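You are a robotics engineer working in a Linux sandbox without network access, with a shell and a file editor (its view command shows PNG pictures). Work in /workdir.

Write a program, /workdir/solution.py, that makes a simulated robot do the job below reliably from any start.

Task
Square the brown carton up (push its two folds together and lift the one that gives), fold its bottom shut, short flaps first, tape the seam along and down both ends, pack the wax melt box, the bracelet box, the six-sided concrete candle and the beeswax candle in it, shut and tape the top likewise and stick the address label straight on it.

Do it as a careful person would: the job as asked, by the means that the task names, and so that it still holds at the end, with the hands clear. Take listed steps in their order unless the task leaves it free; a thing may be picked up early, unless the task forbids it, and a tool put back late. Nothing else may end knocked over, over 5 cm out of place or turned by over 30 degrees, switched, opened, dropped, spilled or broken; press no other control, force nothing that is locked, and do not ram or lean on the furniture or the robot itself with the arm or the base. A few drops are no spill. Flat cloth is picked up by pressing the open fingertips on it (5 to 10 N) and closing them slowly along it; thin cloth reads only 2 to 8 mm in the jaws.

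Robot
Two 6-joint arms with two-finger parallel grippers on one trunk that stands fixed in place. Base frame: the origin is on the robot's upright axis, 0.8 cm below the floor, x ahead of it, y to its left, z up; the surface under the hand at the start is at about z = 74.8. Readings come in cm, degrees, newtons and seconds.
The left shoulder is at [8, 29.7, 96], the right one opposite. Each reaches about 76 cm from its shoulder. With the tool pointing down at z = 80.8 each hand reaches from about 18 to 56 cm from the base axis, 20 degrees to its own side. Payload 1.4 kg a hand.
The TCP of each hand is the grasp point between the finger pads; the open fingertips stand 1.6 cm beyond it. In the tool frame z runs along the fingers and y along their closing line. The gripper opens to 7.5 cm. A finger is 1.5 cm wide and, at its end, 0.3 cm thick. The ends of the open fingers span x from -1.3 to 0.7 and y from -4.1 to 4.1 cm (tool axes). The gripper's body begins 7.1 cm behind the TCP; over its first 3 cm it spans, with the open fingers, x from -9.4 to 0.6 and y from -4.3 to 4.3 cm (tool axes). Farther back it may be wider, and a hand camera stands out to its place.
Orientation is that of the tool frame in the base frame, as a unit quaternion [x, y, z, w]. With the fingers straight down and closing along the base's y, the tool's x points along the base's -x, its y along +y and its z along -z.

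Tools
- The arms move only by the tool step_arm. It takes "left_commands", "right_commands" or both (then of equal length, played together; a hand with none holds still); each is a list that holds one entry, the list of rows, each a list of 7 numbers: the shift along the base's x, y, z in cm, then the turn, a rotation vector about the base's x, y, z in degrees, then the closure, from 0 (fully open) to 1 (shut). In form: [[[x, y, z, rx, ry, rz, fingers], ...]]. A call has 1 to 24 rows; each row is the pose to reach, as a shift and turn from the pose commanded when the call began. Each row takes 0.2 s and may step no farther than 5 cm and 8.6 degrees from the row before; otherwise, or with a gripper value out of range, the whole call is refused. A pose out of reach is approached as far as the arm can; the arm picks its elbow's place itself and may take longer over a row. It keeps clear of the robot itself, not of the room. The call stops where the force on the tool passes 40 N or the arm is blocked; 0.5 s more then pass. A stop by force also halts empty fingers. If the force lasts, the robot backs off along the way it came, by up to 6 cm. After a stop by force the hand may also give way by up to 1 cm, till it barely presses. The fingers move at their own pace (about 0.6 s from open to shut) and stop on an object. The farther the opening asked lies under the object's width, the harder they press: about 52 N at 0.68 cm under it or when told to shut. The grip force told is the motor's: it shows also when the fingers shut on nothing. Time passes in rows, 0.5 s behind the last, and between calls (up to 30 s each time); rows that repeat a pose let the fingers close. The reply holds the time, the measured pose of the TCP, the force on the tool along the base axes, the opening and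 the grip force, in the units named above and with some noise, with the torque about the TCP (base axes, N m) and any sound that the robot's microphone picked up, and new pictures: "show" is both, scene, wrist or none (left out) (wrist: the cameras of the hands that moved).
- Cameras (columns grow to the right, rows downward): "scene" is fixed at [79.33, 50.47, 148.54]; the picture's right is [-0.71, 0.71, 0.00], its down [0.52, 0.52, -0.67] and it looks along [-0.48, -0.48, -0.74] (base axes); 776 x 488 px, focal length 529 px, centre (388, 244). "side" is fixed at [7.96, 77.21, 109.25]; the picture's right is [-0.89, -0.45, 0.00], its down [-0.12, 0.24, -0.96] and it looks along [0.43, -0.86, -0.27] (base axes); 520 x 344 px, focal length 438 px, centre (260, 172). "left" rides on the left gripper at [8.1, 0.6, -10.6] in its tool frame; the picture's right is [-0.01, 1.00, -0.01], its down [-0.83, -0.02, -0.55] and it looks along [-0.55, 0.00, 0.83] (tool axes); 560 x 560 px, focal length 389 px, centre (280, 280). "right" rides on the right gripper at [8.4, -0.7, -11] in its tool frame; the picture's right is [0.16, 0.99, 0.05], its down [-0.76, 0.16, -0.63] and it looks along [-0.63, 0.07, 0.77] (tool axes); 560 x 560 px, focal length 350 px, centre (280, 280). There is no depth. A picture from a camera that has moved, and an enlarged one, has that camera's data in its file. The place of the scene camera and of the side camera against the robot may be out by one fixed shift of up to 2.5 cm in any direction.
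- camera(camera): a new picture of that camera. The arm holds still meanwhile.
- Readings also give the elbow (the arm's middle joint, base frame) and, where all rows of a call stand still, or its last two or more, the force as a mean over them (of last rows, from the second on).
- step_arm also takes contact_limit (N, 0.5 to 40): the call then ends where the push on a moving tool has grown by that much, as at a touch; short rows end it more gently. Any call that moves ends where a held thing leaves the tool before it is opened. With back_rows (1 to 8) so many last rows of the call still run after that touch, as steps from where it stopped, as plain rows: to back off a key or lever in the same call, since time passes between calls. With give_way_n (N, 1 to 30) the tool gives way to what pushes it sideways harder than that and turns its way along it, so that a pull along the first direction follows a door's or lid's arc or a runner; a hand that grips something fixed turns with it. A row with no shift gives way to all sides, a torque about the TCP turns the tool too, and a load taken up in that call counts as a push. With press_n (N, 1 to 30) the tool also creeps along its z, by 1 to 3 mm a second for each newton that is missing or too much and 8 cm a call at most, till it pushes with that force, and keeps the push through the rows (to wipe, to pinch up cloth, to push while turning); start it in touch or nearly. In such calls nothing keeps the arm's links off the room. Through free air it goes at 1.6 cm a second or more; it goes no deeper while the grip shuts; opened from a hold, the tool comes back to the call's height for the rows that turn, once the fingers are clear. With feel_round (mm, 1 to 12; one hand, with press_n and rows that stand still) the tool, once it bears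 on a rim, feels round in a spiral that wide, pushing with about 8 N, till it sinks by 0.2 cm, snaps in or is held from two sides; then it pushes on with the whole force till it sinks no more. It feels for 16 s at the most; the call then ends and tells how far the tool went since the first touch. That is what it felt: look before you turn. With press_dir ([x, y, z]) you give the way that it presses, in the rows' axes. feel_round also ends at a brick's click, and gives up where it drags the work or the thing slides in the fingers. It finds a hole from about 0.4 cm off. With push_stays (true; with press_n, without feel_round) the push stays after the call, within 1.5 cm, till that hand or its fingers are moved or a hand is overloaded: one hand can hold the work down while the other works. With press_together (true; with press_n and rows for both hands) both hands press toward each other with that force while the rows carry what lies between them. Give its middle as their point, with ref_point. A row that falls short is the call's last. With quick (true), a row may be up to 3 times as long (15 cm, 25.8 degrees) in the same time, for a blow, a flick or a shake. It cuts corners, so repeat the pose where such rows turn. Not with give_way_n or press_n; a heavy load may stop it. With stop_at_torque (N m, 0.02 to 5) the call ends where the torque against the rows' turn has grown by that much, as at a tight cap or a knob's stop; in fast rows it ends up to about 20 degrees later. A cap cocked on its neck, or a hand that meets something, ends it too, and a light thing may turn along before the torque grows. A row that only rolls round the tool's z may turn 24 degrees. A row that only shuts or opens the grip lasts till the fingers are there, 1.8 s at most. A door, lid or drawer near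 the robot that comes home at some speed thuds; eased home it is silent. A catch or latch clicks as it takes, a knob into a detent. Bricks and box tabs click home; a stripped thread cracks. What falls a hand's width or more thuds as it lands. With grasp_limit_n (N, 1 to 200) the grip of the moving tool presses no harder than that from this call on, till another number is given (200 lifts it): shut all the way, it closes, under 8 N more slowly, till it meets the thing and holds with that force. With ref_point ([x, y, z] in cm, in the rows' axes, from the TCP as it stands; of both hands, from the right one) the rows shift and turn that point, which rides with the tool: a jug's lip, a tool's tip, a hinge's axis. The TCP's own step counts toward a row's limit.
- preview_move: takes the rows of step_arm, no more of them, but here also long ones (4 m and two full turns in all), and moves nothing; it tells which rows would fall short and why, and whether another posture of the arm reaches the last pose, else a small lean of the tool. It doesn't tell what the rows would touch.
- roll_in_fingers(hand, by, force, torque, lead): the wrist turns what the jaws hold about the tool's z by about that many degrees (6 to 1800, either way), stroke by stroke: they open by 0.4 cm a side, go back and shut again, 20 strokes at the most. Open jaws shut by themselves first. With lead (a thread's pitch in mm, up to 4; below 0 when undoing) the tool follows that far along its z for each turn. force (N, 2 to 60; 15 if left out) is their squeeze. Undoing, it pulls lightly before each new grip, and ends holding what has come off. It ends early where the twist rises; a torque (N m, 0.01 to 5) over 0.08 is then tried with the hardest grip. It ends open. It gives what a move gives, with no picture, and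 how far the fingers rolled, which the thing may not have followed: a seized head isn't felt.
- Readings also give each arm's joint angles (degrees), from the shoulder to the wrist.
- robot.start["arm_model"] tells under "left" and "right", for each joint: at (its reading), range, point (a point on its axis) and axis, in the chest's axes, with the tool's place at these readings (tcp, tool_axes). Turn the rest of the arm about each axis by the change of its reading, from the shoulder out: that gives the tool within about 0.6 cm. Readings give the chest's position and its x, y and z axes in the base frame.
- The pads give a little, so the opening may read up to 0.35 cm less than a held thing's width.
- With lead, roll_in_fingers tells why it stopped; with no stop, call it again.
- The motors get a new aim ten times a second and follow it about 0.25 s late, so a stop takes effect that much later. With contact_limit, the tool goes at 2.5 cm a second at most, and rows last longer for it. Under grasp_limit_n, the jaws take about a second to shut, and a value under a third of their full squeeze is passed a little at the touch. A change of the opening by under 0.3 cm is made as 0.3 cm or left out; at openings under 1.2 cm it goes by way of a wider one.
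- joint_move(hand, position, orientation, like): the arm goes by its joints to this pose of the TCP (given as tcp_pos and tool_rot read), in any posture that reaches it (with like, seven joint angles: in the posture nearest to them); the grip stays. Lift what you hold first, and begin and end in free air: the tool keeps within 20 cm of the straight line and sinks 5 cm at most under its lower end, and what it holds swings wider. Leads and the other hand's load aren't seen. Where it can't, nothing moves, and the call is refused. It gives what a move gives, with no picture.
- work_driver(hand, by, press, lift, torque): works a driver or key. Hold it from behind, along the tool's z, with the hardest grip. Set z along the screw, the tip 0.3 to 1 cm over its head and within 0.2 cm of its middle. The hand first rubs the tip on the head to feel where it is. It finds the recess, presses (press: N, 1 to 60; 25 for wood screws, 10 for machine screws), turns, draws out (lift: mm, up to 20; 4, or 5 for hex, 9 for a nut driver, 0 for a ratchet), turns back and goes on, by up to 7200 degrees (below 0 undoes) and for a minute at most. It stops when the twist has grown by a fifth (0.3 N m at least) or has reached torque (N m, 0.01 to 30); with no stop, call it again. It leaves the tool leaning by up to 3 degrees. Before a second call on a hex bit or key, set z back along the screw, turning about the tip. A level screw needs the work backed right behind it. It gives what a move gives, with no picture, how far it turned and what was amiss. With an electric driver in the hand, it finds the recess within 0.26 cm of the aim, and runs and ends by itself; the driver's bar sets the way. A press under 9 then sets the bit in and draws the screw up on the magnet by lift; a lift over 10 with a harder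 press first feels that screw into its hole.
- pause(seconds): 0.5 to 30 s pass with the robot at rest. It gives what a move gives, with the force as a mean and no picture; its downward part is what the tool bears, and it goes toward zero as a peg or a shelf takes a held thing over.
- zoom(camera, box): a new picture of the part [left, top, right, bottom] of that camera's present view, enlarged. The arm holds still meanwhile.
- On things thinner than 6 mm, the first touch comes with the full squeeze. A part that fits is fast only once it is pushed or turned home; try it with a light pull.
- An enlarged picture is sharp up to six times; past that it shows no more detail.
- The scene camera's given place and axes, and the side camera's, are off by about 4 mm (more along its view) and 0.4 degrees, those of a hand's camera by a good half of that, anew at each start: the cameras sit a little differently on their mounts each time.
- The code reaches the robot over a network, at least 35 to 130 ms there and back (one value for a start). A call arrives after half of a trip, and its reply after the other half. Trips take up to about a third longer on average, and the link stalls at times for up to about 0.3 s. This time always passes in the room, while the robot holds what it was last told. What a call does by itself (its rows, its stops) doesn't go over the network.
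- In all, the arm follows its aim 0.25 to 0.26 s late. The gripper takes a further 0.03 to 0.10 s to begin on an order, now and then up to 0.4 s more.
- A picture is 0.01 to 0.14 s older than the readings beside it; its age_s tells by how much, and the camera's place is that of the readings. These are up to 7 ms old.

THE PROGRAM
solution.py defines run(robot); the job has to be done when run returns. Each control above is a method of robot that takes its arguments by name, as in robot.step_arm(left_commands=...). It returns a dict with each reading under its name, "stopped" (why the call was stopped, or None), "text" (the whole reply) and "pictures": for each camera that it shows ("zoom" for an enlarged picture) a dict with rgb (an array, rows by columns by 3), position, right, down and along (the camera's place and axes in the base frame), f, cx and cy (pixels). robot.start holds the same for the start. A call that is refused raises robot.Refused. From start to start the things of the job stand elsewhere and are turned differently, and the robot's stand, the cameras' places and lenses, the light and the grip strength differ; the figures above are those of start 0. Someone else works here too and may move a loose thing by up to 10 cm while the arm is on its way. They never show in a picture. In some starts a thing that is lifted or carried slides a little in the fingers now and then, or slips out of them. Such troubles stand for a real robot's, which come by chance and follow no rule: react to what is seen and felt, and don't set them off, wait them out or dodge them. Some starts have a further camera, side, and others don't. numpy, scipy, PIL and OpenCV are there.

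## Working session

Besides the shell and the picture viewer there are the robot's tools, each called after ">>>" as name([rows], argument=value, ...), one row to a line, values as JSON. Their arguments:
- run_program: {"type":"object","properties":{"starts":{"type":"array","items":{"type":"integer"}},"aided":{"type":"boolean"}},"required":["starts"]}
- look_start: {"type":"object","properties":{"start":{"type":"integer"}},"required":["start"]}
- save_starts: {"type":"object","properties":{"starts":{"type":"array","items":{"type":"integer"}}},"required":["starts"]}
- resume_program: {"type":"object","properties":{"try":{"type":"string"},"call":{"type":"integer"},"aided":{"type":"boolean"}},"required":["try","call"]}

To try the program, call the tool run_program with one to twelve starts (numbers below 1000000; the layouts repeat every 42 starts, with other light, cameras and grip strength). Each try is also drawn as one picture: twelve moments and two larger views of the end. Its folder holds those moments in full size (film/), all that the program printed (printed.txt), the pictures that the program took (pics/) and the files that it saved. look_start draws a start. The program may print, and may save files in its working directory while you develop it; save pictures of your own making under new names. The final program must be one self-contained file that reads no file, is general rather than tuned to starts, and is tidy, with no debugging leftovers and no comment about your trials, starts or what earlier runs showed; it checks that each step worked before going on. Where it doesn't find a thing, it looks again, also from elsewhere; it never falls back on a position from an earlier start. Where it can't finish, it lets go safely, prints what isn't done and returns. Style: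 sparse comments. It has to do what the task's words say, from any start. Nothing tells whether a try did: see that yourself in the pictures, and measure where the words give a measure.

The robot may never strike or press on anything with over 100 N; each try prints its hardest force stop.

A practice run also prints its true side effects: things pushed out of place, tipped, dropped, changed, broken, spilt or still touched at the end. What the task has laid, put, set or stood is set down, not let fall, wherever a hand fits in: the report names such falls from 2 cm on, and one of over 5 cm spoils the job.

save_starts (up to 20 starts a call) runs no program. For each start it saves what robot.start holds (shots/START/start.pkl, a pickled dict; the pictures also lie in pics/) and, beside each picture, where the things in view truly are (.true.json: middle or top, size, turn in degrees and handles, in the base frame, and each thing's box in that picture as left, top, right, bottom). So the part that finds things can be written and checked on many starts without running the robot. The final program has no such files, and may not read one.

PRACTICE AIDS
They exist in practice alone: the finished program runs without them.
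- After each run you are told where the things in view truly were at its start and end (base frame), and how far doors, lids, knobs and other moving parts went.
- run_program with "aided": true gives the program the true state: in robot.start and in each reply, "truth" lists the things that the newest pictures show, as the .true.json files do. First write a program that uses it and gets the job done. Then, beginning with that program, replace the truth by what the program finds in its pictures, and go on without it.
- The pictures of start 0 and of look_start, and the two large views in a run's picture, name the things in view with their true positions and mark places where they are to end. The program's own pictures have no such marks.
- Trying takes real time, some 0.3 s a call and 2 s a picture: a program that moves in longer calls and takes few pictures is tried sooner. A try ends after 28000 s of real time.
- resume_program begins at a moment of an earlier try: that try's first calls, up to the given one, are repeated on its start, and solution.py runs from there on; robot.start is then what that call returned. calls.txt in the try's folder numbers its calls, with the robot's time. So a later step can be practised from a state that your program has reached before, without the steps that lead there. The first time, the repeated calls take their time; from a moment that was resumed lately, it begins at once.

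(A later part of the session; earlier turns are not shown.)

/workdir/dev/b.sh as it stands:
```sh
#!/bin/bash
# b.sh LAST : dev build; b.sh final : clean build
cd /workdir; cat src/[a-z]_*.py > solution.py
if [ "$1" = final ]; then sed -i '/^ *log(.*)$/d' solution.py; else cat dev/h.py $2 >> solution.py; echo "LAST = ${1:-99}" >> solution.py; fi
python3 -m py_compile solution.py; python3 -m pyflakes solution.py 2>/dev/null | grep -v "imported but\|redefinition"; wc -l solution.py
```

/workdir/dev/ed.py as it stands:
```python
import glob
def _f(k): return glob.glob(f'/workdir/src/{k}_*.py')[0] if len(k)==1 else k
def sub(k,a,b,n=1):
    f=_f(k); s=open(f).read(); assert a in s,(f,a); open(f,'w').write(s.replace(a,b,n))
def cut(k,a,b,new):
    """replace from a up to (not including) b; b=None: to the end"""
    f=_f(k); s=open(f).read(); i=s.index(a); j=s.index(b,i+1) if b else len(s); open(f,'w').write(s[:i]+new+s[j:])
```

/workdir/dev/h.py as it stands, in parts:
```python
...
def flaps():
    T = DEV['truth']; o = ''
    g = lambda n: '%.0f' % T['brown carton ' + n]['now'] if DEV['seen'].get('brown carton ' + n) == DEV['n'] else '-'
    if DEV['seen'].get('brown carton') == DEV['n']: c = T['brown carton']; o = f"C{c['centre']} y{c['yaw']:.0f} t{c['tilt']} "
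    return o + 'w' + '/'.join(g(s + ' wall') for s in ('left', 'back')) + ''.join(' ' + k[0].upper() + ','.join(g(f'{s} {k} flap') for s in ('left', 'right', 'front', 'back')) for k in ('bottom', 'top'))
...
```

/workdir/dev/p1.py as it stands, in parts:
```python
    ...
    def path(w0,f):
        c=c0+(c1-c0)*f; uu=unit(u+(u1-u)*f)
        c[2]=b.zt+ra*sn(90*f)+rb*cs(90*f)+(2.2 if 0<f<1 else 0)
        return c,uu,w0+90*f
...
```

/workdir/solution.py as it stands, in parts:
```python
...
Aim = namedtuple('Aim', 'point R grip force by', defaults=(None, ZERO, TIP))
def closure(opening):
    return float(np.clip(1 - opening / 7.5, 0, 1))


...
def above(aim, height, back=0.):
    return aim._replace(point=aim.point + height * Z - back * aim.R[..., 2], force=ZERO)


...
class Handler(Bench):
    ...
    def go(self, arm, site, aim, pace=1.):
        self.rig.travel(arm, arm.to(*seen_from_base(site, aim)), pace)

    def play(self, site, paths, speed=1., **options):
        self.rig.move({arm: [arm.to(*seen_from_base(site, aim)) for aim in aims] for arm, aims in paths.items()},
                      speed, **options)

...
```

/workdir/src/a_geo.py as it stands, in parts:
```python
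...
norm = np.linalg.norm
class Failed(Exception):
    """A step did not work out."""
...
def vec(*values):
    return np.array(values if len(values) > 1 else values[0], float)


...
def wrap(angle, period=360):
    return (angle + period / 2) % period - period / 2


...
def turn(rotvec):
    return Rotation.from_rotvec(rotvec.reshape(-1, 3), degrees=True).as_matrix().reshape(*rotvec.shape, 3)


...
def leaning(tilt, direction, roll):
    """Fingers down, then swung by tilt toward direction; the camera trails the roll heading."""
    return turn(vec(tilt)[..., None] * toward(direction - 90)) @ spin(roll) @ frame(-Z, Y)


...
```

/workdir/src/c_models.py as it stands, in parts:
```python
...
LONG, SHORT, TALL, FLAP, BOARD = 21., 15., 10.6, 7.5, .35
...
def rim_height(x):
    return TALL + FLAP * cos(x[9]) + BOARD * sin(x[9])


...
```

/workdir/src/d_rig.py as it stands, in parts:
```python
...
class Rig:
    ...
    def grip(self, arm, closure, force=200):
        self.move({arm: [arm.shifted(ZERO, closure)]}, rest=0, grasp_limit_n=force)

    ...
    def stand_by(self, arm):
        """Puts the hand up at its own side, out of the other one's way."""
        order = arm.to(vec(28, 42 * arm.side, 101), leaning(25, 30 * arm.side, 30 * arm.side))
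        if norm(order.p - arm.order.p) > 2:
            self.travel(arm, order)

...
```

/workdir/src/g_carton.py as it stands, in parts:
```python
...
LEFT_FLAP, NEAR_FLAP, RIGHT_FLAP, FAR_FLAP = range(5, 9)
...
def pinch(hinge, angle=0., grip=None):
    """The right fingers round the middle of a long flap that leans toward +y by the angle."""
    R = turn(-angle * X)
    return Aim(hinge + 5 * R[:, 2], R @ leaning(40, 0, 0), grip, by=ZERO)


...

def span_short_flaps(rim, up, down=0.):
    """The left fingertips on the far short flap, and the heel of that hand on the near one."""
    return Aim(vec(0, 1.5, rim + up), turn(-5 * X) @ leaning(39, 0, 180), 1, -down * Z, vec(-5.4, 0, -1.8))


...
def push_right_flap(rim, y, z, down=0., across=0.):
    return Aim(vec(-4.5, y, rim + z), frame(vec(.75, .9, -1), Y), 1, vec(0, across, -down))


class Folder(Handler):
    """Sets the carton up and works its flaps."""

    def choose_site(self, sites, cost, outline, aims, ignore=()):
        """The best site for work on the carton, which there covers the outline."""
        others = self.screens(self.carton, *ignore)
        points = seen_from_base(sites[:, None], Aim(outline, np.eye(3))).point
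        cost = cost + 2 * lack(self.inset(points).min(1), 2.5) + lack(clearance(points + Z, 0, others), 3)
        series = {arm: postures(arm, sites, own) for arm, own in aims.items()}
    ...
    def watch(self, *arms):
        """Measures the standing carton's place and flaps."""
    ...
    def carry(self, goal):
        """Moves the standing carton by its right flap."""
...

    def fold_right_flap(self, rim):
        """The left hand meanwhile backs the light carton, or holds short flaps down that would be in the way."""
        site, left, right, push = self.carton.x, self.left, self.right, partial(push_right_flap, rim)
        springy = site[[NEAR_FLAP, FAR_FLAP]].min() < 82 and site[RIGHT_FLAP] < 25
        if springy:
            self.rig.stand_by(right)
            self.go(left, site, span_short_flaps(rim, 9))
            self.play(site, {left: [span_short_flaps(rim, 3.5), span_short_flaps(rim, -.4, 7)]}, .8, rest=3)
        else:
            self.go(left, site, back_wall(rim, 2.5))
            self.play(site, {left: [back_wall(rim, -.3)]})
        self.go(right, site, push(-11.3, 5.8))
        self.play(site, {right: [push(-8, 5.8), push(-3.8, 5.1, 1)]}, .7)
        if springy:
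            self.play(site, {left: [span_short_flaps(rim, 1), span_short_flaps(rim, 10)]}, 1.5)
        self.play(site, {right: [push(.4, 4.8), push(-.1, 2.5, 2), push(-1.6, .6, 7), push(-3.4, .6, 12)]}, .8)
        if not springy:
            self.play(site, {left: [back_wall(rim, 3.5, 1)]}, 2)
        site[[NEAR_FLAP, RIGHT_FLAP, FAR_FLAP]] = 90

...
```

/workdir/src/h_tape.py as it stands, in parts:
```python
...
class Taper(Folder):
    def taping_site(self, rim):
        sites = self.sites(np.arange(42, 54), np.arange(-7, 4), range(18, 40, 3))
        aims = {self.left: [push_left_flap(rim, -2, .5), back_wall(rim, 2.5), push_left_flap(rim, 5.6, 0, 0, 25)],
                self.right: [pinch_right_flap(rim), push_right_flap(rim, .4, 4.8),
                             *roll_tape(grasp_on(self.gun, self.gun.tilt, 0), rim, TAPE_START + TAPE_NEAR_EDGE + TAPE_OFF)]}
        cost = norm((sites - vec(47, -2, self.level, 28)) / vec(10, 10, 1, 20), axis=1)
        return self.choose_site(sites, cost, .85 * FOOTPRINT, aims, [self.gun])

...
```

```bash
cd /workdir; ls runs | tail -8; grep " S \|STOP" runs/066_start9/log.txt | cut -c1-220; echo; grep " S \|STOP" runs/067_start9/log.txt | cut -c1-220; ls runs/066_start9; grep -n "def fold_long_flaps" -A22 runs/066_start9/solution.py 2>/dev/null | tail -24
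```

```text
063_start9
064_start9
065_start2
065_start4
065_start6
065_start9
066_start9
067_start9
172 363s S  [-3.3 11.1  0. ] f[-1  7  4] [-4.3 -2.6  0.7] f[-4 -6 -9] [ 0.4  7.2 13. ]  y-148 t90 w-/90 B94,95,0,91 T-,-0,-2,6
173 367s S  [-3.4 11.1 -0. ] f[-1  5  3] [-2.6 -3.2  1.6] f[ 1 -2 -3] [ 0.5  7.6 13. ]  y-148 t90 w91/89 B91,95,0,81 T-,-,1,2
174 368s S  [-3.4 11.2 -0. ] f[-1  4  3] [-2.9 -3.2  0.2] f[  0  -3 -15] [ 0.5  7.5 13. ]  y-148 t90 w91/89 B96,95,0,91 T-,-,1,4
176 372s S  [-1.8  8.1  5.7] f[ 1 -3 -1] [-2.9 -3.2  0.2] f[  0  -3 -15] [ 0.5  7.5 13. ]  y-148 t90 w91/89 B98,95,0,91 T-,-0,-,3
177 373s S  [-1.7  6.8  5.4] f[ 1 -4 -2] [-2.9 -3.3  0.2] f[  0  -3 -15] [ 0.5  7.3 13. ]  y-148 t90 w91/89 B98,95,6,91 T-,-0,-,5
178 374s S  [-1.8  6.1  4. ] f[ 0 -8 -2] [-2.9 -3.9 -0.1] f[ -1  -1 -14] [ 0.5  6.6 13. ]  y-148 t90 w91/89 B98,95,7,91 T-,-0,-,10
179 376s S  [-2.   4.6  3.8] f[ 1 -7 -2] [-2.9 -5.1 -0.4] f[  0   2 -14] [ 0.6  5.2 13. ]  y-148 t91 w91/89 B98,95,8,91 T-,-0,-,18
180 377s S  [-1.9  3.4  3.3] f[  1 -14  -4] [-2.9 -5.3 -0.4] f[  0   3 -14] [ 0.6  5.1 13.1]  y-148 t92 w91/89 B98,95,23,91 T-,-0,-,19
181 379s S  [-1.8  1.7  3.4] f[  1 -16  -5] [-2.7 -5.9 -0.5] f[  0   5 -14] [ 0.7  4.6 13.7]  y-148 t94 w91/89 B98,95,44,91 T-,-,-1,17
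182 380s S  [-1.4 -1.5  5. ] f[ 0 -8 -2] [-2.7 -5.6 -0.4] f[  0   4 -14] [ 0.8  4.8 13. ]  y-148 t92 w91/89 B98,95,55,91 T-,-1,-,19
183 383s S  [-1.5 -2.4  1. ] f[ 0 -2 -4] [-2.7 -5.1 -0.3] f[  0   3 -14] [ 0.8  5.2 13. ]  y-148 t91 w91/89 B98,95,89,91 T-,-,2,16

170 354s S 0.28 [ 7.7 46.8  8.5] f[0 1 0] [1.3 7.6 4.1] f[ 1  0 -1] [ 0.5  7.9 13. ]  y-149 t90 w89/91 B91,95,-0,0 T-,-0,1,-
171 355s S ((0, 6), 0.28) [ 7.7 46.8  8.5] f[0 1 0] [1.2 7.7 3.9] f[ 0  0 -6] [ 0.5  7.9 13. ]  y-149 t90 w89/91 B91,95,-0,0 T-,-0,1,-
172 357s S ((15, 7), 0.28) [ 7.7 46.8  8.5] f[0 1 0] [1.4 6.5 3.8] f[-1  1 -6] [ 0.6  7.7 13. ]  y-148 t90 w88/92 B91,95,13,0 T-,-0,1,-
173 359s S ((30, 7), 0.28) [ 7.7 46.8  8.5] f[0 1 0] [1.4 5.7 3.4] f[-1  0 -5] [ 0.7  7.6 13. ]  y-148 t90 w88/92 B91,95,28,0 T-,-0,1,-
174 361s S ((45, 7), 0.28) [ 7.7 46.8  8.5] f[0 1 0] [1.4 4.9 2.7] f[-1 -1 -6] [ 0.7  7.6 13. ]  y-147 t90 w87/93 B91,95,44,0 T-,-0,1,-
175 363s S ((60, 6), 0.28) [ 7.7 46.8  8.5] f[0 1 0] [1.4 4.1 2.2] f[ 1  2 -5] [ 0.7  7.5 13.2]  y-147 t91 w87/93 B91,95,56,-12 T-,-0,1,-
176 365s S  [ 7.7 46.8  8.5] f[0 1 0] [1.6 5.9 3.7] f[-2 -2  0] [ 0.8  7.9 13. ]  y-147 t90 w87/93 B91,95,30,-1 T-,-0,1,-
178 368s S  [ 7.7 46.8  8.5] f[0 1 0] [-1.7  3.7  8.6] f[-2 -1  2] [ 0.8  7.9 13. ]  y-147 t90 w87/93 B91,95,27,-1 T-,-0,1,-
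185 389s S  [-3.3 11.   0.1] f[-1  7  4] [-2.7 -3.8  1.7] f[ 1 -2 -4] [ 1.3  7.7 13. ]  y-148 t90 w90/90 B91,94,27,77 T-,-,1,2
186 391s S  [-3.3 11.   0.1] f[-1  7  4] [-3.  -3.   0.3] f[  0  -2 -15] [ 1.4  8.1 13. ]  y-148 t90 w90/90 B96,94,27,91 T-,-,4,-2
188 394s S  [-1.7  3.1  7.8] f[ 1 -3  0] [-3.  -3.   0.3] f[  0  -2 -15] [ 1.4  8.1 13. ]  y-148 t90 w90/90 B96,94,27,91 T-,-0,-,-2
189 396s S  [-1.6  1.5  6.9] f[ 1 -5 -1] [-3.  -3.   0.3] f[  0  -2 -15] [ 1.4  8.1 13. ]  y-148 t90 w90/90 B96,94,34,91 T-,-0,-,-2
190 398s S  [-1.6 -0.1  5.9] f[ 0 -5 -2] [-3.  -3.   0.3] f[  0  -2 -15] [ 1.4  8.1 13. ]  y-148 t90 w90/90 B96,94,46,91 T-,-0,-,-2
191 399s S  [-1.6 -1.9  4.9] f[ 0 -4 -3] [-3.  -3.   0.3] f[  0  -2 -15] [ 1.4  8.1 13. ]  y-148 t90 w90/90 B96,94,55,91 T-,-0,-,-2
192 401s S  [-1.5 -2.6  1.4] f[ 0  1 -4] [-3.  -2.5  0.3] f[  0  -3 -14] [ 1.4  8.7 12.9]  y-148 t90 w90/90 B96,94,82,91 T-,-0,-,-6
calls.txt
ck_6_184_384.00_45.54.pkl
film
film.png
log.txt
pics
printed.txt
rec.pkl
solution.py
1575-        self.watch(right)
1576-        if carton.x[[LEFT_FLAP, RIGHT_FLAP]].min() < 78:
1577-            raise Failed('the long flaps are not shut')
1578-
1579-
1580-# ---------------------------------------------------------------- taping and turning over
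1581-
1582-END = LONG / 2 + BOARD + ROLLER_RADIUS
--
1985:def fold_long_flaps(self):
1986-    carton, left, right = self.carton, self.left, self.right
1987-    rim = rim_height(carton.x) + .1
1988-    self.carry(self.taping_site(rim)); site = carton.x
1989-    self.fold_right_flap(rim)
1990-    push = partial(push_left_flap, rim)
1991-    def hold(z, down): return Aim(vec(-2.5, -4.2, rim + z), leaning(32, 70, 70), 1, -down * Z)
1992-    state(self, site, rim)
1993-    self.play(site, {right: [push_right_flap(rim, -3.4, 1, 1), hold(1, 1)]}); state(self, site, rim)
1994-    self.play(site, {right: [hold(.3, 18)]}); state(self, site, rim)
1995-    self.go(left, site, push(11, 5.6, 0, 62))
1996-    for a in (push(8, 5.6, 0, 62), push(6.5, 5.6, 1, 62), push(5, 5.4, 2, 65), push(3.5, 5.3, 2, 67), push(2, 5.1, 2, 70), push(.5, 5, 2, 73), push(-1.6, 4.5), push(-2.4, .6, 3)):
1997-        self.play(site, {left: [a]}, .7); state(self, site, rim)
1998-Job.fold_long_flaps = fold_long_flaps
1999-LAST = 5
```

```bash
cd /workdir; cat src/e_survey.py
```

```text
# ---------------------------------------------------------------- finding things

TABLE_LEVEL = 74.5
SURE = .5
GOODS = (('wax melt box', box_parts, (8.62, 5.27, 2.64), 180),
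         ('bracelet box', box_parts, (7.61, 5.58, 3.04), 180),
         ('concrete candle', hex_parts, (5.77, 5., 4.31), 60),
         ('beeswax candle', pillar_parts, (4.21, 4.21, 7.6), 15))


class Thing:
    """A model, its parameters as last seen, how far they may be off, and the turns to try in a search."""

    def __init__(self, name, model, x, spread, yaws):
        self.name, self.model, self.x, self.spread, self.yaws = name, model, vec(x), vec(spread), yaws
        self.held = self.grasp = None

    @property
    def shape(self):
        return self.model(self.x)

    @property
    def middle(self):
        points = corners(self.shape)
        return (points.min(0) + points.max(0)) / 2


class Good(Thing):
    """One of the things to pack. Like the gun, it is gripped across its y axis; discs cover it from above."""

    side, squeeze, weight, tilt, foot = 1, 14, 0., -5, 0.

    def __init__(self, name, parts, size, period, place):
        super().__init__(name, partial(rigid, parts(*size)), (*place, 0, 0, 0, 1),
                         (1, 1, 0, 8 * (period > 15), 0, 0, .04), range(0, period, 15))
        self.nominal, self.period, self.packed, self.restaged = vec(size), period, None, False

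    length = property(lambda self: self.nominal[0] * self.x[6])
    width = property(lambda self: self.nominal[1] * self.x[6])
    height = property(lambda self: self.nominal[2] * self.x[6])
    hold = property(lambda self: (.75 * self.height - .3) * Z)

    @property
    def discs(self):
        if self.period < 180:
            return vec([(0, 0, self.length / 2)])
        return vec([(end * self.length / 4, 0, .62 * self.width) for end in (-1, 1)])


class Gun(Thing):
    side, squeeze, weight, tilt, foot = -1, 200, 4., 43, 2.9
    period, width, height, hold = 360, 2., 5.7, vec(-5.1, -1.9, -1.2)
    discs = vec((-14, -1.9, 2), (-10, -1.9, 2.5), (-5, -1.9, 2.5), (3.7, .9, 5.4), (9, -3, 3), (13.5, -4, 2.5))

    def __init__(self, place):
        super().__init__('tape gun', partial(rigid, GUN_PARTS), (*place + self.foot * Z, 0, 0, 0, 1),
                         (1.5, 1.5, 0, 6, 0, 0, 0), range(-108, 109, 12))


class Bench:
    """What stands where, as the cameras tell it."""

    def __init__(self, robot):
        self.rig = Rig(robot, self.obstacles)
        self.left, self.right = self.rig.arms
        self.level, self.things = TABLE_LEVEL, []
        self.fixed = [cuboid(14, 120, -90, 90, 60, TABLE_LEVEL + 11), cuboid(62, 120, -50, 50, 60, TABLE_LEVEL + 30)]

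    def obstacles(self, *but):
        return self.fixed + self.screens(*but)

    def screens(self, *but):
        return [solid for thing in self.things if not thing.held and thing not in but for solid in thing.shape]

    def on_table(self, x, y):
        return vec(x, y, self.level)

    def survey(self):
        rig, views, overviews = self.rig, [], []
        for arm in rig.arms:
            rig.stand_by(rig.other(arm))
            postures = []
            for distance in (44, 38, 34, 32, 32, 32):
                views.append(rig.look(arm, self.on_table(45, 0), distance, 55, None, postures))
                postures.append(arm.q)
            for x, y in ((52, 24), (42, 48)):
                overviews.append(rig.look(arm, self.on_table(x, y * arm.side), 42, 65))
        rig.stand_by(self.right)
        views.append(rig.scene(self.on_table(47, 0), 26))
        overviews += [rig.scene(self.on_table(47, y), radius) for y, radius in ((34, 28), (-36, 28), (0, 70))]
        self.find_carton(views)
        for view in overviews:
            view.put(view.locate())
        self.find_table([views[0], views[6], *overviews[1::2], overviews[-1]])
        self.gun = Gun(self.on_table(50, -35))
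        self.feeder = Thing('label', feeder_shape, (50, -42, self.level + 7.5, 0), (1.5, 1.5, .2, 6), range(-96, 97, 12))
        self.goods = [Good(*good, self.on_table(48, 27)) for good in GOODS]
        self.find_all(self.right, [self.gun, self.feeder], (28, 28), [*overviews[2:4], overviews[5]], views)
        self.find_all(self.left, self.goods, (28, 35), [views[0], *overviews[:2], overviews[4]], views[1:])
        self.fixed, self.gun_home = furniture_shape(self.table), self.gun.x[:4].copy()

    def find_table(self, views):
        guesses = search(table_shape, (*self.on_table(26, 0), 0), vec(14, 28), range(-12, 13, 2), views, 2, 8)
        found = best_fit(table_shape, guesses, (3, 3, 0, 3), views, window=2)
        log('table', found.evidence, found.x)
        if found.evidence < .4:
            raise Failed('the table was not found')
        self.table = found.x

    def inset(self, points):
        """How far the points lie inside the free part of the table."""
        local = (points - self.table[:3]) @ spin(self.table[3])
        return np.minimum(22.5 - abs(local[..., 0] - 22.5), TABLE_WIDTH / 2 - abs(local[..., 1]))

    def find_all(self, arm, things, reach, views, further=()):
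        """Searches round the things' places, takes the surest first, and looks from elsewhere for the rest."""
        missing = list(things)
        for _ in range(4):
            found, screens = [], self.screens(*missing)
            for thing in missing:
                for x in search(thing.model, thing.x, vec(reach), thing.yaws, views, thing.spread[0], 7):
                    best = sorted([*views, *further], key=lambda view: -len(view.support(thing.model(x))))[:5]
                    found.append((fit(thing.model, x, thing.spread, best, thing.spread[0], screens), thing))
            for result, thing in sorted(found, key=lambda item: -item[0].evidence):
                if thing in missing and result.evidence > SURE and self.vacant(thing, result.x):
                    log(thing.name, round(result.evidence, 2), result.x, miss(thing, result.x))
                    thing.x = result.x
                    missing.remove(thing)
                    self.things += [thing] * (thing not in self.things)
            if not missing:
                return
            spots = missing[0].x[:2] + vec(reach) * self.rig.random.uniform(-.6, .6, (4, 2))
            views, further = [self.rig.look(arm, self.on_table(*spot), 36) for spot in spots], views
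        raise Failed(f'the {missing[0].name} was not found')

    def vacant(self, thing, x):
        return clearance(corners(thing.model(x)[:1]).mean(0)[None], 0, self.screens(thing, self.carton)) > .5

    def recognise(self, thing, views, reach=0):
        """Updates the thing's place if the views show it there or within reach."""
        guesses = [thing.x]
        if reach:
            guesses += search(thing.model, thing.x, reach, thing.yaws, views, thing.spread[0], 3)
        spread = thing.spread * (np.arange(len(thing.x)) < 5)
        found = best_fit(thing.model, guesses, spread, views, screens=self.screens(thing))
        log('see', thing.name, round(found.evidence, 2), found.x, miss(thing, found.x))
        if found.evidence < SURE - .05 or not self.vacant(thing, found.x):
            return False
        thing.x = found.x
        return True

    def find(self, arm, thing, distance=28.):
        """Looks at the thing anew, since it may have been moved."""
        views = [self.rig.look(arm, thing.middle, distance)]
        if not self.recognise(thing, views, 13):
            self.find_all(arm, [thing], (21, 21), views + [self.rig.scene(thing.middle, 22)])
        return views

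    def find_carton(self, views):
        """Finds the flat carton, which also serves as the pattern for calibrating arms and cameras."""
        def sight(view, guesses, window):
            return best_fit(lying_carton, guesses, (3, 3, 1, 5, 0), [view], window=window, slack=12)

        guess, best = vec(*self.on_table(45, 5), -90, FLAT), Fit(0, None, None)
        for view in views[::6] + views[1::3]:
            found = sight(view, search(lying_carton, guess, (21, 28), range(-88, 90, 8), [view], 2, 3), 2)
            best = max(best, found, key=lambda found: found.evidence)
            if best.evidence > .55:
                break
        x = best.x
        sightings = [sight(view, search(lying_carton, x, 7, (-6, 0, 6), [view], 1.5, 2), 1.5) for view in views]
        x = self.calibrate(x, views, sightings)
        reverse = x + vec(*SHORT * toward(x[3]), 180, 0)
        if evidence(lying_carton(reverse), views) > evidence(lying_carton(x), views) + .02:
            x = reverse
        log('rev', evidence(lying_carton(reverse), views), evidence(lying_carton(x), views), vec([s.evidence for s in sightings]))
        x = self.calibrate(x, views, [sight(view, [x], .7) for view in views])
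        self.level = x[2]
        self.carton = Thing('carton', lying_carton, x, (1.5, 1.5, 0, 5, 0), range(-30, 31, 6))
        self.things = [self.carton]

    def calibrate(self, guess, views, sightings):
        """Sets the errors of arms and cameras under which the sightings agree, and returns what they show."""
        rig = self.rig

        def marks(x, place):
            points = upright([vec([-10, -12, 0], [-10, 12, 0], [25, 12, 0], [25, -12, 0], [7, 0, 15])], x)[0]
            return (points - place[0]) @ place[1]

        def residuals(state):
            rig.left.error, rig.right.error = state[:36].reshape(2, -1) * ARM_ERROR
            rig.scene_error = state[36:42] * SCENE_ERROR
            x[:4] = guess[:4] + 10 * state[42:]
            misses = vec([(marks(x, view.locate()) - points).ravel() for view, points in seen]) / .35
            size = dot(misses, misses)[:, None] / 40 + 1e-9
            return np.r_[state, (misses * np.sqrt(np.log1p(size) / size)).ravel()]

        seen = [(view, marks(found.x, found.places[0])) for view, found in zip(views, sightings) if found.evidence > .3]
        if len(seen) < 9:
            raise Failed('the carton was not found')
        x = guess.copy()
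        r = residuals(least_squares(residuals, np.zeros(46), ftol=1e-3).x)
        log('calibrated', x, len(seen), norm(r[:42]), norm(r[46:].reshape(-1, 15), axis=1).round(1))
        for view in views:
            view.put(view.locate())
        return x
```

```bash
cd /workdir; cat > /tmp/e.py <<'EOF'
import sys; sys.path.insert(0,'dev')
from ed import *
cut('g', '    def fold_long_flaps(self):', None, '''    def fold_left_flap(self, rim):
        """The right hand meanwhile keeps its flap and the carton down."""
        carton, left, right = self.carton, self.left, self.right
        site, push, hold = carton.x, partial(push_left_flap, rim), partial(hold_right_flap, rim)
        self.play(site, {right: [push_right_flap(rim, -4.4, 1, 1), hold(-4.8, 1, 1), hold(-3.6, .3, 17)]})
        self.watch(left)
        self.go(left, carton.x, push(11, 6.4, 0, 62))
        self.play(carton.x, {left: [push(8, 6.4, 0, 62), push(4.5, 6.3, 0, 66), push(1.5, 6), push(0, 5), push(-1.6, 3.5),
                                    push(-2.4, .6, 3), push(-2.4, -.1, 14)]}, .7)
        self.play(site, {right: [hold(-3.6, .6), hold(-4.4, 4), hold(-8, 10)]}, 1.5)
        carton.x[LEFT_FLAP] = 90

    def fold_long_flaps(self):
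        """Ends with the left fingers across both flaps."""
        carton = self.carton
        rim = rim_height(carton.x) + .1
        self.carry(self.taping_site(rim))
        if carton.x[[NEAR_FLAP, FAR_FLAP]].min() > 80 and carton.x[[LEFT_FLAP, RIGHT_FLAP]].max() < 18:
            self.crease_left_flap(rim)
        self.fold_right_flap(rim)
        self.fold_left_flap(rim)
        self.seat = carton.x
        self.watch(self.right)
        moved = wrap(carton.x - self.seat)
        if carton.x[[LEFT_FLAP, RIGHT_FLAP]].min() < 78 or norm(moved[:2]) > 3 or abs(moved[3]) > 10:
            raise Failed('the long flaps are not shut')
''')
sub('g', '    def fold_right_flap(self, rim):', '''    def crease_left_flap(self, rim):
        """Breaks the stiff crease in the fingers, since a push would slide the empty carton away."""
        site, arm = self.carton.x, self.right

        def pinched(angle, down=0.):
            return pinch(vec(0, SHORT / 2 + BOARD / 2, rim), -angle)._replace(force=-down * Z)

        self.rig.stand_by(self.left)
        self.go(arm, site, above(pinched(site[LEFT_FLAP]), 3, 4)._replace(grip=closure(5)))
        self.play(site, {arm: [pinched(site[LEFT_FLAP])]}, 2)
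        self.rig.grip(arm, 1, 40)
        self.play(site, {arm: [pinched(site[LEFT_FLAP], 6), pinched(18, 7), pinched(33, 7), pinched(48, 7), pinched(28)]}, swing=3)
        self.rig.grip(arm, closure(4))
        self.play(site, {arm: [above(pinched(28), 2, 5)]}, 2)
        site[LEFT_FLAP] = 23

    def fold_right_flap(self, rim):''')
sub('g', 'class Folder(Handler):', '''def hold_right_flap(rim, y, z, down=0.):
    return Aim(vec(-3.3, y, rim + z), leaning(32, 70, 70), 1, -down * Z)


class Folder(Handler):''')
EOF
python3 /tmp/e.py; dev/b.sh 99; ls /tmp/job_*.pkl; (time python3 dev/t5.py 9) 2>&1 | tail -40 | cut -c1-200
```

```text
2011 solution.py
/tmp/job_12.pkl
/tmp/job_15.pkl
/tmp/job_16.pkl
/tmp/job_19.pkl
/tmp/job_3.pkl
/tmp/job_4.pkl
/tmp/job_6.pkl
/tmp/job_7.pkl
/tmp/job_9.pkl
## 9 [ 42.67   6.78  74.63 -70.39   2.1 ]
site [ 42.    10.    74.63 -90.  ] flaw 0.0 cost 0.7 [45. 35. 36. 29.] [51. 47. 22. 11. 19. 18.]
site [41.   -1.   74.63 85.  ] flaw 0.0 cost 0.2 [30. 29. 35.] [40. 38. 40. 28. 11.]
site [47.   -2.   74.63 30.  ] flaw 0.0 cost 0.1 [29. 11. 33.] [55. 44. 28. 25. 23. 13. 12. 11. 18.]
  ! fold_left_flap 398 {'r': -4} gap 11.2
  ! tape 61 {'l': 30} gap -0.7
  ! roll 46 {'r': 25} gap -0.1
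  ! roll 46 {'r': 29} gap -0.7
side 0.25263306364675253 -8.0 14.0 216.0 [10. 13. 16. 16. 10. 10. 11. 10.  9.  9.  9.  9.  7.]
side 0.0 -24.0 20.0 336.0 [12. 15. 15. 15. 24. 25. 18. 25. 25. 25. 25. 25. 21.]
site [39.   11.   74.63 75.  ] flaw 0.3 cost 1.5 [40. 22. 40. 13. 13. 40.  7.] [42. 10. 51. 39. 29.]
  ! open_top 52 {'r': 8} gap 0.4
pack wax melt box [  5.44   0.     0.7  180.  ] flaw 0.3 pick 0.1 [42. 42. 36. 28.] [0.88 0.88 0.88 1.66] -5.0 0.0 0.0 6.0
pack bracelet box [  5.74  -0.     3.37 180.  ] flaw 0.1 pick 0.0 [39. 31. 23. 14.] [1.09 1.7  2.14 3.16] 0.0 0.0 0.0 0.0
pack concrete candle [  -6.92    0.      0.7  -120.  ] flaw 0.3 pick 0.6 [8. 8. 8. 8.] [0.94 0.94 0.98 1.97] -10.0 0.0 0.0 -6.0
pack beeswax candle [-1.6  1.4  0.7 75. ] flaw 0.1 pick 0.0 [37. 29. 21. 12.] [1.04 1.04 1.68 2.78] 0.0 0.0 0.0 0.0
site [49.   -5.   74.63 30.  ] flaw 0.0 cost 0.4 [33. 12. 43.] [57. 42. 25. 30. 29. 12. 11. 10. 23.]
  ! fold_right_flap 381 {'r': 38} gap -0.6
  ! fold_left_flap 393 {'r': 25} gap -1.8
  ! tape 61 {'l': 34} gap -0.8
  ! roll 46 {'r': 22} gap -0.2
  ! roll 46 {'r': 27} gap -0.8
label 0.1783563978432682 -30.0 16.0 -1.0 [14. 12. 13. 15.  8.] [4.   4.   4.   0.43 2.89]
  ! label 178 {'l': 25} gap -1.5
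  ! label 180 {'l': 35, 'r': 15} gap -1.6
  ! label 182 {'l': 31} gap 0.8
10 770

real	0m10.616s
user	0m13.836s
sys	0m0.191s
```

```bash
cd /workdir; cat > /tmp/e.py <<'EOF'
import sys; sys.path.insert(0,'dev')
from ed import *
sub('g', 'hold(-4.4, 4), hold(-8, 10)]', 'hold(-4.4, 3), push_right_flap(rim, -7.6, 10)]')
sub('g', 'def span_short_flaps(rim, up, down=0.):', 'def span_short_flaps(rim, up, down=0., aside=1.5):')
sub('g', 'Aim(vec(0, 1.5, rim + up), turn(-5', 'Aim(vec(0, aside, rim + up), turn(-5')
sub('g', 'span_short_flaps(rim, 1), span_short_flaps(rim, 10)]}', 'span_short_flaps(rim, 1), span_short_flaps(rim, 10), span_short_flaps(rim, 11, 0, 8)]}')
EOF
python3 /tmp/e.py; dev/b.sh 99; python3 dev/t5.py 9 4 2>&1 | grep '!' | cut -c1-200
```

```text
2011 solution.py
  ! tape 61 {'l': 30} gap -0.7
  ! roll 46 {'r': 25} gap -0.1
  ! roll 46 {'r': 29} gap -0.7
  ! open_top 52 {'r': 8} gap 0.4
  ! fold_right_flap 381 {'r': 38} gap -0.6
  ! tape 61 {'l': 34} gap -0.8
  ! roll 46 {'r': 22} gap -0.2
  ! roll 46 {'r': 27} gap -0.8
  ! label 178 {'l': 25} gap -1.5
  ! label 180 {'l': 35, 'r': 15} gap -1.6
  ! label 182 {'l': 31} gap 0.8
  ! tape 61 {'l': 31} gap -0.7
  ! roll 46 {'r': 24} gap -0.0
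  ! roll 46 {'r': 28} gap -0.7
  ! open_top 52 {'r': 6} gap 0.7
  ! fold_right_flap 381 {'r': 37} gap -0.7
  ! tape 61 {'l': 31} gap -0.8
  ! roll 46 {'r': 22} gap -0.2
  ! roll 46 {'r': 26} gap -0.9
```

>>> run_program(starts=[4,9,12,16], aided=true)

```text
start 4: the program ran to its end; ended at 981 s after 492 calls; force stops 0; side effects: parcel carton back top is still touched; parcel carton right top is still touched; parcel carton left top is still touched; picture: runs/068_start4/film.png
truly, at the start (base frame, cm): brown carton middle [32.8, -1.2, 73.5], turned -21.0 degrees; wax melt box middle [56.1, 17.3, 74.7], turned -142.0 degrees; brown carton inside top [31.2, -5.6, 81.2], turned -21.0 degrees; bracelet box middle [40.9, 39.7, 74.9], turned 81.0 degrees; six-sided concrete candle middle [35.9, 27.2, 75.6], turned 175.0 degrees; beeswax candle middle [43.7, 21.1, 77.4], turned -52.0 degrees; address label middle [58.9, -39.5, 80.9], turned -96.0 degrees; brown carton left bottom flap middle [26.9, -8.2, 74.2], turned to 0.0 degrees (shut 90.0, open 0.0); brown carton front bottom flap middle [29.6, -9.7, 73.5], turned to 0.0 degrees (shut 90.0, open 0.0); brown carton left wall middle [30.0, -0.1, 74.2], turned to 2.0 degrees (shut 90.0, open 0.0); brown carton left top flap middle [33.2, 8.1, 74.2], turned to 0.0 degrees (shut 90.0, open 0.0); brown carton back bottom flap middle [43.6, -15.0, 74.4], turned to 0.0 degrees (shut 90.0, open 0.0); brown carton front top flap middle [36.1, 7.4, 73.5], turned to 0.0 degrees (shut 90.0, open 0.0); brown carton back wall middle [46.8, -6.5, 74.4], turned to 178.0 degrees (shut 90.0, open 0.0); brown carton right bottom flap middle [46.5, -15.7, 73.8], turned to -0.0 degrees (shut 90.0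, open 0.0); red tape gun middle [39.9, -28.6, 76.2], turned -52.0 degrees
truly, at the end (base frame, cm): brown carton middle [44.9, 2.0, 78.8], turned 31.0 degrees; wax melt box middle [53.3, -1.6, 75.4], turned -149.0 degrees; brown carton inside top [48.9, -4.6, 74.1], turned 31.0 degrees; bracelet box middle [53.5, -1.5, 78.3], turned -151.0 degrees; six-sided concrete candle middle [43.4, -8.6, 76.4], turned 124.0 degrees; beeswax candle middle [47.3, -4.3, 77.9], turned 158.0 degrees; address label middle [58.9, -39.5, 80.9], turned -96.0 degrees; brown carton right top flap middle [54.8, -1.1, 83.6], turned to 92.7 degrees (shut 90.0, open 0.0); brown carton back top flap middle [52.5, -10.7, 87.9], turned to 9.3 degrees (shut 90.0, open 0.0); brown carton front top flap middle [44.9, 2.0, 88.0], turned to 0.2 degrees (shut 90.0, open 0.0); brown carton right wall middle [58.1, 0.8, 78.8], turned to 89.8 degrees (shut 90.0, open 0.0); brown carton left top flap middle [43.0, -8.1, 83.5], turned to 93.4 degrees (shut 90.0, open 0.0); brown carton right bottom flap middle [54.8, -1.1, 73.9], turned to 89.8 degrees (shut 90.0, open 0.0); brown carton back wall middle [52.8, -11.2, 78.8], turned to 90.2 degrees (shut 90.0, open 0.0); brown carton front bottom flap middle [46.9, -1.3, 73.5], turned to 90.0 degrees (shut 90.0, open 0.0); brown carton back bottom flap middle [50.9, -7.9, 73.5], turned to 90.1 degrees (shut 90.0, open 0.0)
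truly, parts that move: brown carton left bottom flap turns from 90 (shut) to 0 (open) degrees: 0 at the start, 0 to 152.6 on the way, 89.8 at the end; brown carton front bottom flap turns from 90 (shut) to 0 (open) degrees: 0 at the start, -0.8 to 90.2 on the way, 90 at the end; brown carton left wall turns from 90 (shut) to 0 (open) degrees: 2 at the start, 2 to 132.7 on the way, 89.8 at the end; brown carton left top flap turns from 90 (shut) to 0 (open) degrees: 0 at the start, -112.9 to 102.6 on the way, 93.4 at the end; brown carton back bottom flap turns from 90 (shut) to 0 (open) degrees: 0 at the start, -13 to 91 on the way, 90.1 at the end; brown carton front top flap turns from 90 (shut) to 0 (open) degrees: 0 at the start, -2.5 to 5.1 on the way, 0.2 at the end; brown carton back wall turns from 90 (shut) to 0 (open) degrees: 178 at the start, 47.3 to 178 on the way, 90.2 at the end; brown carton right bottom flap turns from 90 (shut) to 0 (open) degrees: -0 at the start, -0.1 to 155 on the way, 89.8 at the end
FAILED 11 fold_long_flaps Failed('right hand out of reach, approached as far as the arm can: row 10 (row 10: the arm would meet the other arm; short by 0.8 cm and 0.0 degrees)')
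cpu 65 s, 347 MB

start 9: the program ran to its end; ended at 962 s after 463 calls; force stops 0; side effects: parcel carton back top is still touched; parcel carton right top is still touched; parcel carton left top is still touched; picture: runs/068_start9/film.png
truly, at the start (base frame, cm): brown carton middle [43.0, 7.0, 74.9], turned -70.0 degrees; wax melt box middle [62.6, 1.8, 76.1], turned -70.0 degrees; brown carton inside top [38.5, 5.4, 82.6], turned -70.0 degrees; bracelet box middle [53.8, 33.3, 76.3], turned 1.0 degrees; six-sided concrete candle middle [37.2, 28.0, 76.9], turned -33.0 degrees; beeswax candle middle [49.3, 48.1, 78.5], turned -72.0 degrees; address label middle [59.9, -46.1, 82.2], turned -49.0 degrees; brown carton back bottom flap middle [39.5, -10.2, 75.8], turned to 0.0 degrees (shut 90.0, open 0.0); brown carton front bottom flap middle [34.4, 3.9, 74.9], turned to 0.0 degrees (shut 90.0, open 0.0); brown carton left bottom flap middle [33.7, 6.8, 75.5], turned to 0.0 degrees (shut 90.0, open 0.0); brown carton right bottom flap middle [40.9, -12.9, 75.1], turned to -0.0 degrees (shut 90.0, open 0.0); brown carton back wall middle [48.1, -7.1, 75.8], turned to 178.0 degrees (shut 90.0, open 0.0); brown carton left wall middle [41.9, 9.8, 75.5], turned to 2.0 degrees (shut 90.0, open 0.0); red tape gun middle [50.5, -25.9, 77.6], turned 37.0 degrees; brown carton back top flap middle [56.7, -4.0, 75.8], turned to 0.0 degrees (shut 90.0, open 0.0); brown carton front top flap middle [51.6, 10.1, 74.9], turned to 0.0 degrees (shut 90.0, open 0.0)
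truly, at the end (base frame, cm): brown carton middle [44.7, 2.2, 80.2], turned 31.0 degrees; wax melt box middle [53.1, -1.4, 76.8], turned 32.0 degrees; brown carton inside top [48.7, -4.3, 75.5], turned 31.0 degrees; bracelet box middle [53.2, -1.5, 79.7], turned -149.0 degrees; six-sided concrete candle middle [43.0, -7.5, 77.6], turned -68.0 degrees; beeswax candle middle [47.0, -4.2, 79.1], turned 147.0 degrees; address label middle [59.9, -46.1, 82.2], turned -49.0 degrees; brown carton right top flap middle [54.6, -0.8, 84.9], turned to 92.7 degrees (shut 90.0, open 0.0); brown carton back top flap middle [52.3, -10.3, 89.3], turned to 11.0 degrees (shut 90.0, open 0.0); brown carton front top flap middle [44.7, 2.3, 89.3], turned to -0.2 degrees (shut 90.0, open 0.0); brown carton right wall middle [57.9, 1.2, 80.2], turned to 89.6 degrees (shut 90.0, open 0.0); brown carton left top flap middle [42.8, -7.9, 84.8], turned to 94.6 degrees (shut 90.0, open 0.0); brown carton right bottom flap middle [54.6, -0.8, 75.3], turned to 89.8 degrees (shut 90.0, open 0.0); brown carton back wall middle [52.7, -10.9, 80.2], turned to 90.4 degrees (shut 90.0, open 0.0); brown carton front bottom flap middle [46.7, -1.0, 74.9], turned to 90.1 degrees (shut 90.0, open 0.0); brown carton back bottom flap middle [50.8, -7.6, 74.9], turned to 90.2 degrees (shut 90.0, open 0.0)
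truly, parts that move: brown carton back bottom flap turns from 90 (shut) to 0 (open) degrees: 0 at the start, -13.5 to 91.2 on the way, 90.2 at the end; brown carton front bottom flap turns from 90 (shut) to 0 (open) degrees: 0 at the start, 0 to 90.8 on the way, 90.1 at the end; brown carton left bottom flap turns from 90 (shut) to 0 (open) degrees: 0 at the start, 0 to 151.5 on the way, 89.9 at the end; brown carton right bottom flap turns from 90 (shut) to 0 (open) degrees: -0 at the start, -0 to 155.4 on the way, 89.8 at the end; brown carton back wall turns from 90 (shut) to 0 (open) degrees: 178 at the start, 45.5 to 178 on the way, 90.4 at the end; brown carton left wall turns from 90 (shut) to 0 (open) degrees: 2 at the start, 2 to 134.5 on the way, 89.6 at the end; brown carton back top flap turns from 90 (shut) to 0 (open) degrees: 0 at the start, -0.8 to 11 on the way, 11 at the end; brown carton front top flap turns from 90 (shut) to 0 (open) degrees: 0 at the start, -3.7 to 4.2 on the way, -0.2 at the end
FAILED 11 fold_long_flaps Failed('right hand out of reach, approached as far as the arm can: row 10 (row 10: the arm would meet the other arm; short by 0.7 cm and 0.0 degrees)')
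cpu 59 s, 347 MB

start 12: the program ran to its end; ended at 557 s after 269 calls; force stops 0; side effects: none; picture: runs/068_start12/film.png
truly, at the start (base frame, cm): brown carton middle [50.4, 17.7, 74.2], turned -124.0 degrees; wax melt box middle [55.1, 44.9, 75.3], turned -83.0 degrees; brown carton inside top [46.5, 20.3, 81.8], turned -124.0 degrees; bracelet box middle [67.8, 42.5, 75.5], turned -145.0 degrees; six-sided concrete candle middle [68.4, 34.1, 76.1], turned 65.0 degrees; beeswax candle middle [48.0, 52.2, 77.8], turned -32.0 degrees; address label middle [51.3, -36.8, 81.5], turned -96.0 degrees; brown carton right bottom flap middle [33.1, 7.5, 74.4], turned to -0.0 degrees (shut 90.0, open 0.0); brown carton back bottom flap middle [34.5, 10.3, 75.1], turned to 0.0 degrees (shut 90.0, open 0.0); brown carton right wall middle [40.4, 2.7, 74.4], turned to 2.0 degrees (shut 90.0, open 0.0); brown carton back wall middle [42.1, 5.2, 75.1], turned to 178.0 degrees (shut 90.0, open 0.0); brown carton left bottom flap middle [44.8, 25.0, 74.8], turned to 0.0 degrees (shut 90.0, open 0.0); brown carton right top flap middle [47.7, -2.2, 74.4], turned to -0.0 degrees (shut 90.0, open 0.0); brown carton front bottom flap middle [42.8, 22.7, 74.2], turned to 0.0 degrees (shut 90.0, open 0.0); brown carton back top flap middle [49.7, 0.1, 75.1], turned to 0.0 degrees (shut 90.0, open 0.0); red tape gun middle [45.5, -20.4, 76.9], turned 5.0 degrees
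truly, at the end (base frame, cm): brown carton middle [33.8, 15.0, 79.5], turned 69.0 degrees; wax melt box middle [55.1, 44.9, 75.3], turned -83.0 degrees; brown carton inside top [41.0, 12.3, 74.8], turned 69.0 degrees; bracelet box middle [67.8, 42.5, 75.5], turned -145.0 degrees; six-sided concrete candle middle [68.4, 34.1, 76.1], turned 65.0 degrees; beeswax candle middle [48.0, 52.2, 77.8], turned -32.0 degrees; address label middle [51.3, -36.8, 81.5], turned -96.0 degrees; brown carton right top flap middle [44.8, 22.4, 88.2], turned to -0.0 degrees (shut 90.0, open 0.0); brown carton front top flap middle [33.8, 15.0, 88.6], turned to 0.2 degrees (shut 90.0, open 0.0); brown carton left top flap middle [37.3, 2.5, 88.2], turned to 1.2 degrees (shut 90.0, open 0.0); brown carton back top flap middle [48.3, 9.9, 88.6], turned to 0.1 degrees (shut 90.0, open 0.0); brown carton right wall middle [44.8, 22.4, 79.5], turned to 88.8 degrees (shut 90.0, open 0.0); brown carton back wall middle [48.3, 9.9, 79.5], turned to 91.2 degrees (shut 90.0, open 0.0); brown carton left wall middle [37.3, 2.4, 79.5], turned to 88.8 degrees (shut 90.0, open 0.0); brown carton right bottom flap middle [43.6, 18.8, 74.8], turned to 92.9 degrees (shut 90.0, open 0.0); brown carton front bottom flap middle [37.4, 13.7, 74.2], turned to 90.1 degrees (shut 90.0, open 0.0)
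truly, parts that move: brown carton right bottom flap turns from 90 (shut) to 0 (open) degrees: -0 at the start, -0 to 151 on the way, 92.9 at the end; brown carton back bottom flap turns from 90 (shut) to 0 (open) degrees: 0 at the start, -13 to 90.8 on the way, 90.5 at the end; brown carton right wall turns from 90 (shut) to 0 (open) degrees: 2 at the start, 2 to 132 on the way, 88.8 at the end; brown carton back wall turns from 90 (shut) to 0 (open) degrees: 178 at the start, 48 to 178 on the way, 91.2 at the end; brown carton left bottom flap turns from 90 (shut) to 0 (open) degrees: 0 at the start, 0 to 154.8 on the way, 91.7 at the end; brown carton right top flap turns from 90 (shut) to 0 (open) degrees: -0 at the start, -0 to -0 on the way, -0 at the end; brown carton front bottom flap turns from 90 (shut) to 0 (open) degrees: 0 at the start, -0.4 to 90.2 on the way, 90.1 at the end; brown carton back top flap turns from 90 (shut) to 0 (open) degrees: 0 at the start, -1 to 6.7 on the way, 0.1 at the end
FAILED 8 open_top Failed('right hand out of reach, approached as far as the arm can: row 7 (row 7: the arm would meet the other arm; short by 1.2 cm and 4.0 degrees)')
cpu 39 s, 347 MB

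start 16: the program ran to its end; ended at 605 s after 303 calls; force stops 0; side effects: none; picture: runs/068_start16/film.png
truly, at the start (base frame, cm): brown carton middle [41.2, 3.6, 74.6], turned -76.0 degrees; wax melt box middle [61.0, 28.3, 75.7], turned 59.0 degrees; brown carton inside top [36.6, 2.5, 82.3], turned -76.0 degrees; bracelet box middle [49.5, 22.1, 75.9], turned 44.0 degrees; six-sided concrete candle middle [64.8, 11.0, 76.6], turned -177.0 degrees; beeswax candle middle [49.9, 37.3, 78.3], turned 85.0 degrees; address label middle [68.3, -40.2, 81.9], turned -98.0 degrees; brown carton front bottom flap middle [32.3, 1.4, 74.6], turned to 0.0 degrees (shut 90.0, open 0.0); brown carton back bottom flap middle [35.8, -13.1, 75.5], turned to 0.0 degrees (shut 90.0, open 0.0); brown carton left bottom flap middle [32.0, 4.4, 75.3], turned to 0.0 degrees (shut 90.0, open 0.0); brown carton right bottom flap middle [36.9, -16.0, 74.9], turned to -0.0 degrees (shut 90.0, open 0.0); brown carton left wall middle [40.5, 6.5, 75.3], turned to 2.0 degrees (shut 90.0, open 0.0); brown carton back wall middle [44.7, -11.0, 75.5], turned to 178.0 degrees (shut 90.0, open 0.0); brown carton right wall middle [45.4, -13.9, 74.9], turned to 2.0 degrees (shut 90.0, open 0.0); brown carton left top flap middle [49.0, 8.6, 75.3], turned to 0.0 degrees (shut 90.0, open 0.0); brown carton front top flap middle [50.1, 5.7, 74.6], turned to 0.0 degrees (shut 90.0, open 0.0)
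truly, at the end (base frame, cm): brown carton middle [36.5, 12.0, 79.9], turned 64.0 degrees; wax melt box middle [61.0, 28.3, 75.7], turned 59.0 degrees; brown carton inside top [43.5, 8.7, 75.2], turned 64.0 degrees; bracelet box middle [41.3, 40.2, 75.9], turned 90.0 degrees; six-sided concrete candle middle [37.6, 25.5, 76.6], turned 152.0 degrees; beeswax candle middle [51.1, 39.9, 78.3], turned 84.0 degrees; address label middle [68.3, -40.2, 81.9], turned -98.0 degrees; brown carton left top flap middle [39.0, -0.7, 88.7], turned to 1.2 degrees (shut 90.0, open 0.0); brown carton front top flap middle [36.5, 12.0, 89.1], turned to -0.2 degrees (shut 90.0, open 0.0); brown carton back top flap middle [50.6, 5.8, 89.1], turned to 0.0 degrees (shut 90.0, open 0.0); brown carton right top flap middle [48.2, 18.6, 88.7], turned to -0.0 degrees (shut 90.0, open 0.0); brown carton left wall middle [39.0, -0.7, 79.9], turned to 88.3 degrees (shut 90.0, open 0.0); brown carton back wall middle [50.6, 5.8, 79.9], turned to 91.7 degrees (shut 90.0, open 0.0); brown carton left bottom flap middle [40.5, 2.7, 75.0], turned to 90.7 degrees (shut 90.0, open 0.0); brown carton front bottom flap middle [40.0, 10.4, 74.6], turned to 90.1 degrees (shut 90.0, open 0.0); brown carton right wall middle [48.2, 18.5, 79.9], turned to 88.3 degrees (shut 90.0, open 0.0)
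truly, parts that move: brown carton front bottom flap turns from 90 (shut) to 0 (open) degrees: 0 at the start, -1.7 to 90.2 on the way, 90.1 at the end; brown carton back bottom flap turns from 90 (shut) to 0 (open) degrees: 0 at the start, -12 to 90.6 on the way, 90.4 at the end; brown carton left bottom flap turns from 90 (shut) to 0 (open) degrees: 0 at the start, 0 to 146.5 on the way, 90.7 at the end; brown carton right bottom flap turns from 90 (shut) to 0 (open) degrees: -0 at the start, -0 to 155.3 on the way, 91.9 at the end; brown carton left wall turns from 90 (shut) to 0 (open) degrees: 2 at the start, 2 to 130.3 on the way, 88.3 at the end; brown carton back wall turns from 90 (shut) to 0 (open) degrees: 178 at the start, 49.7 to 178 on the way, 91.7 at the end; brown carton right wall turns from 90 (shut) to 0 (open) degrees: 2 at the start, 2 to 130.3 on the way, 88.3 at the end; brown carton left top flap turns from 90 (shut) to 0 (open) degrees: 0 at the start, 0 to 2 on the way, 1.2 at the end
FAILED 8 open_top Failed('left hand out of reach, approached as far as the arm can: row 2 (row 2: the arm would meet the other arm; short by 1.5 cm and 0.0 degrees)')
cpu 39 s, 347 MB
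```

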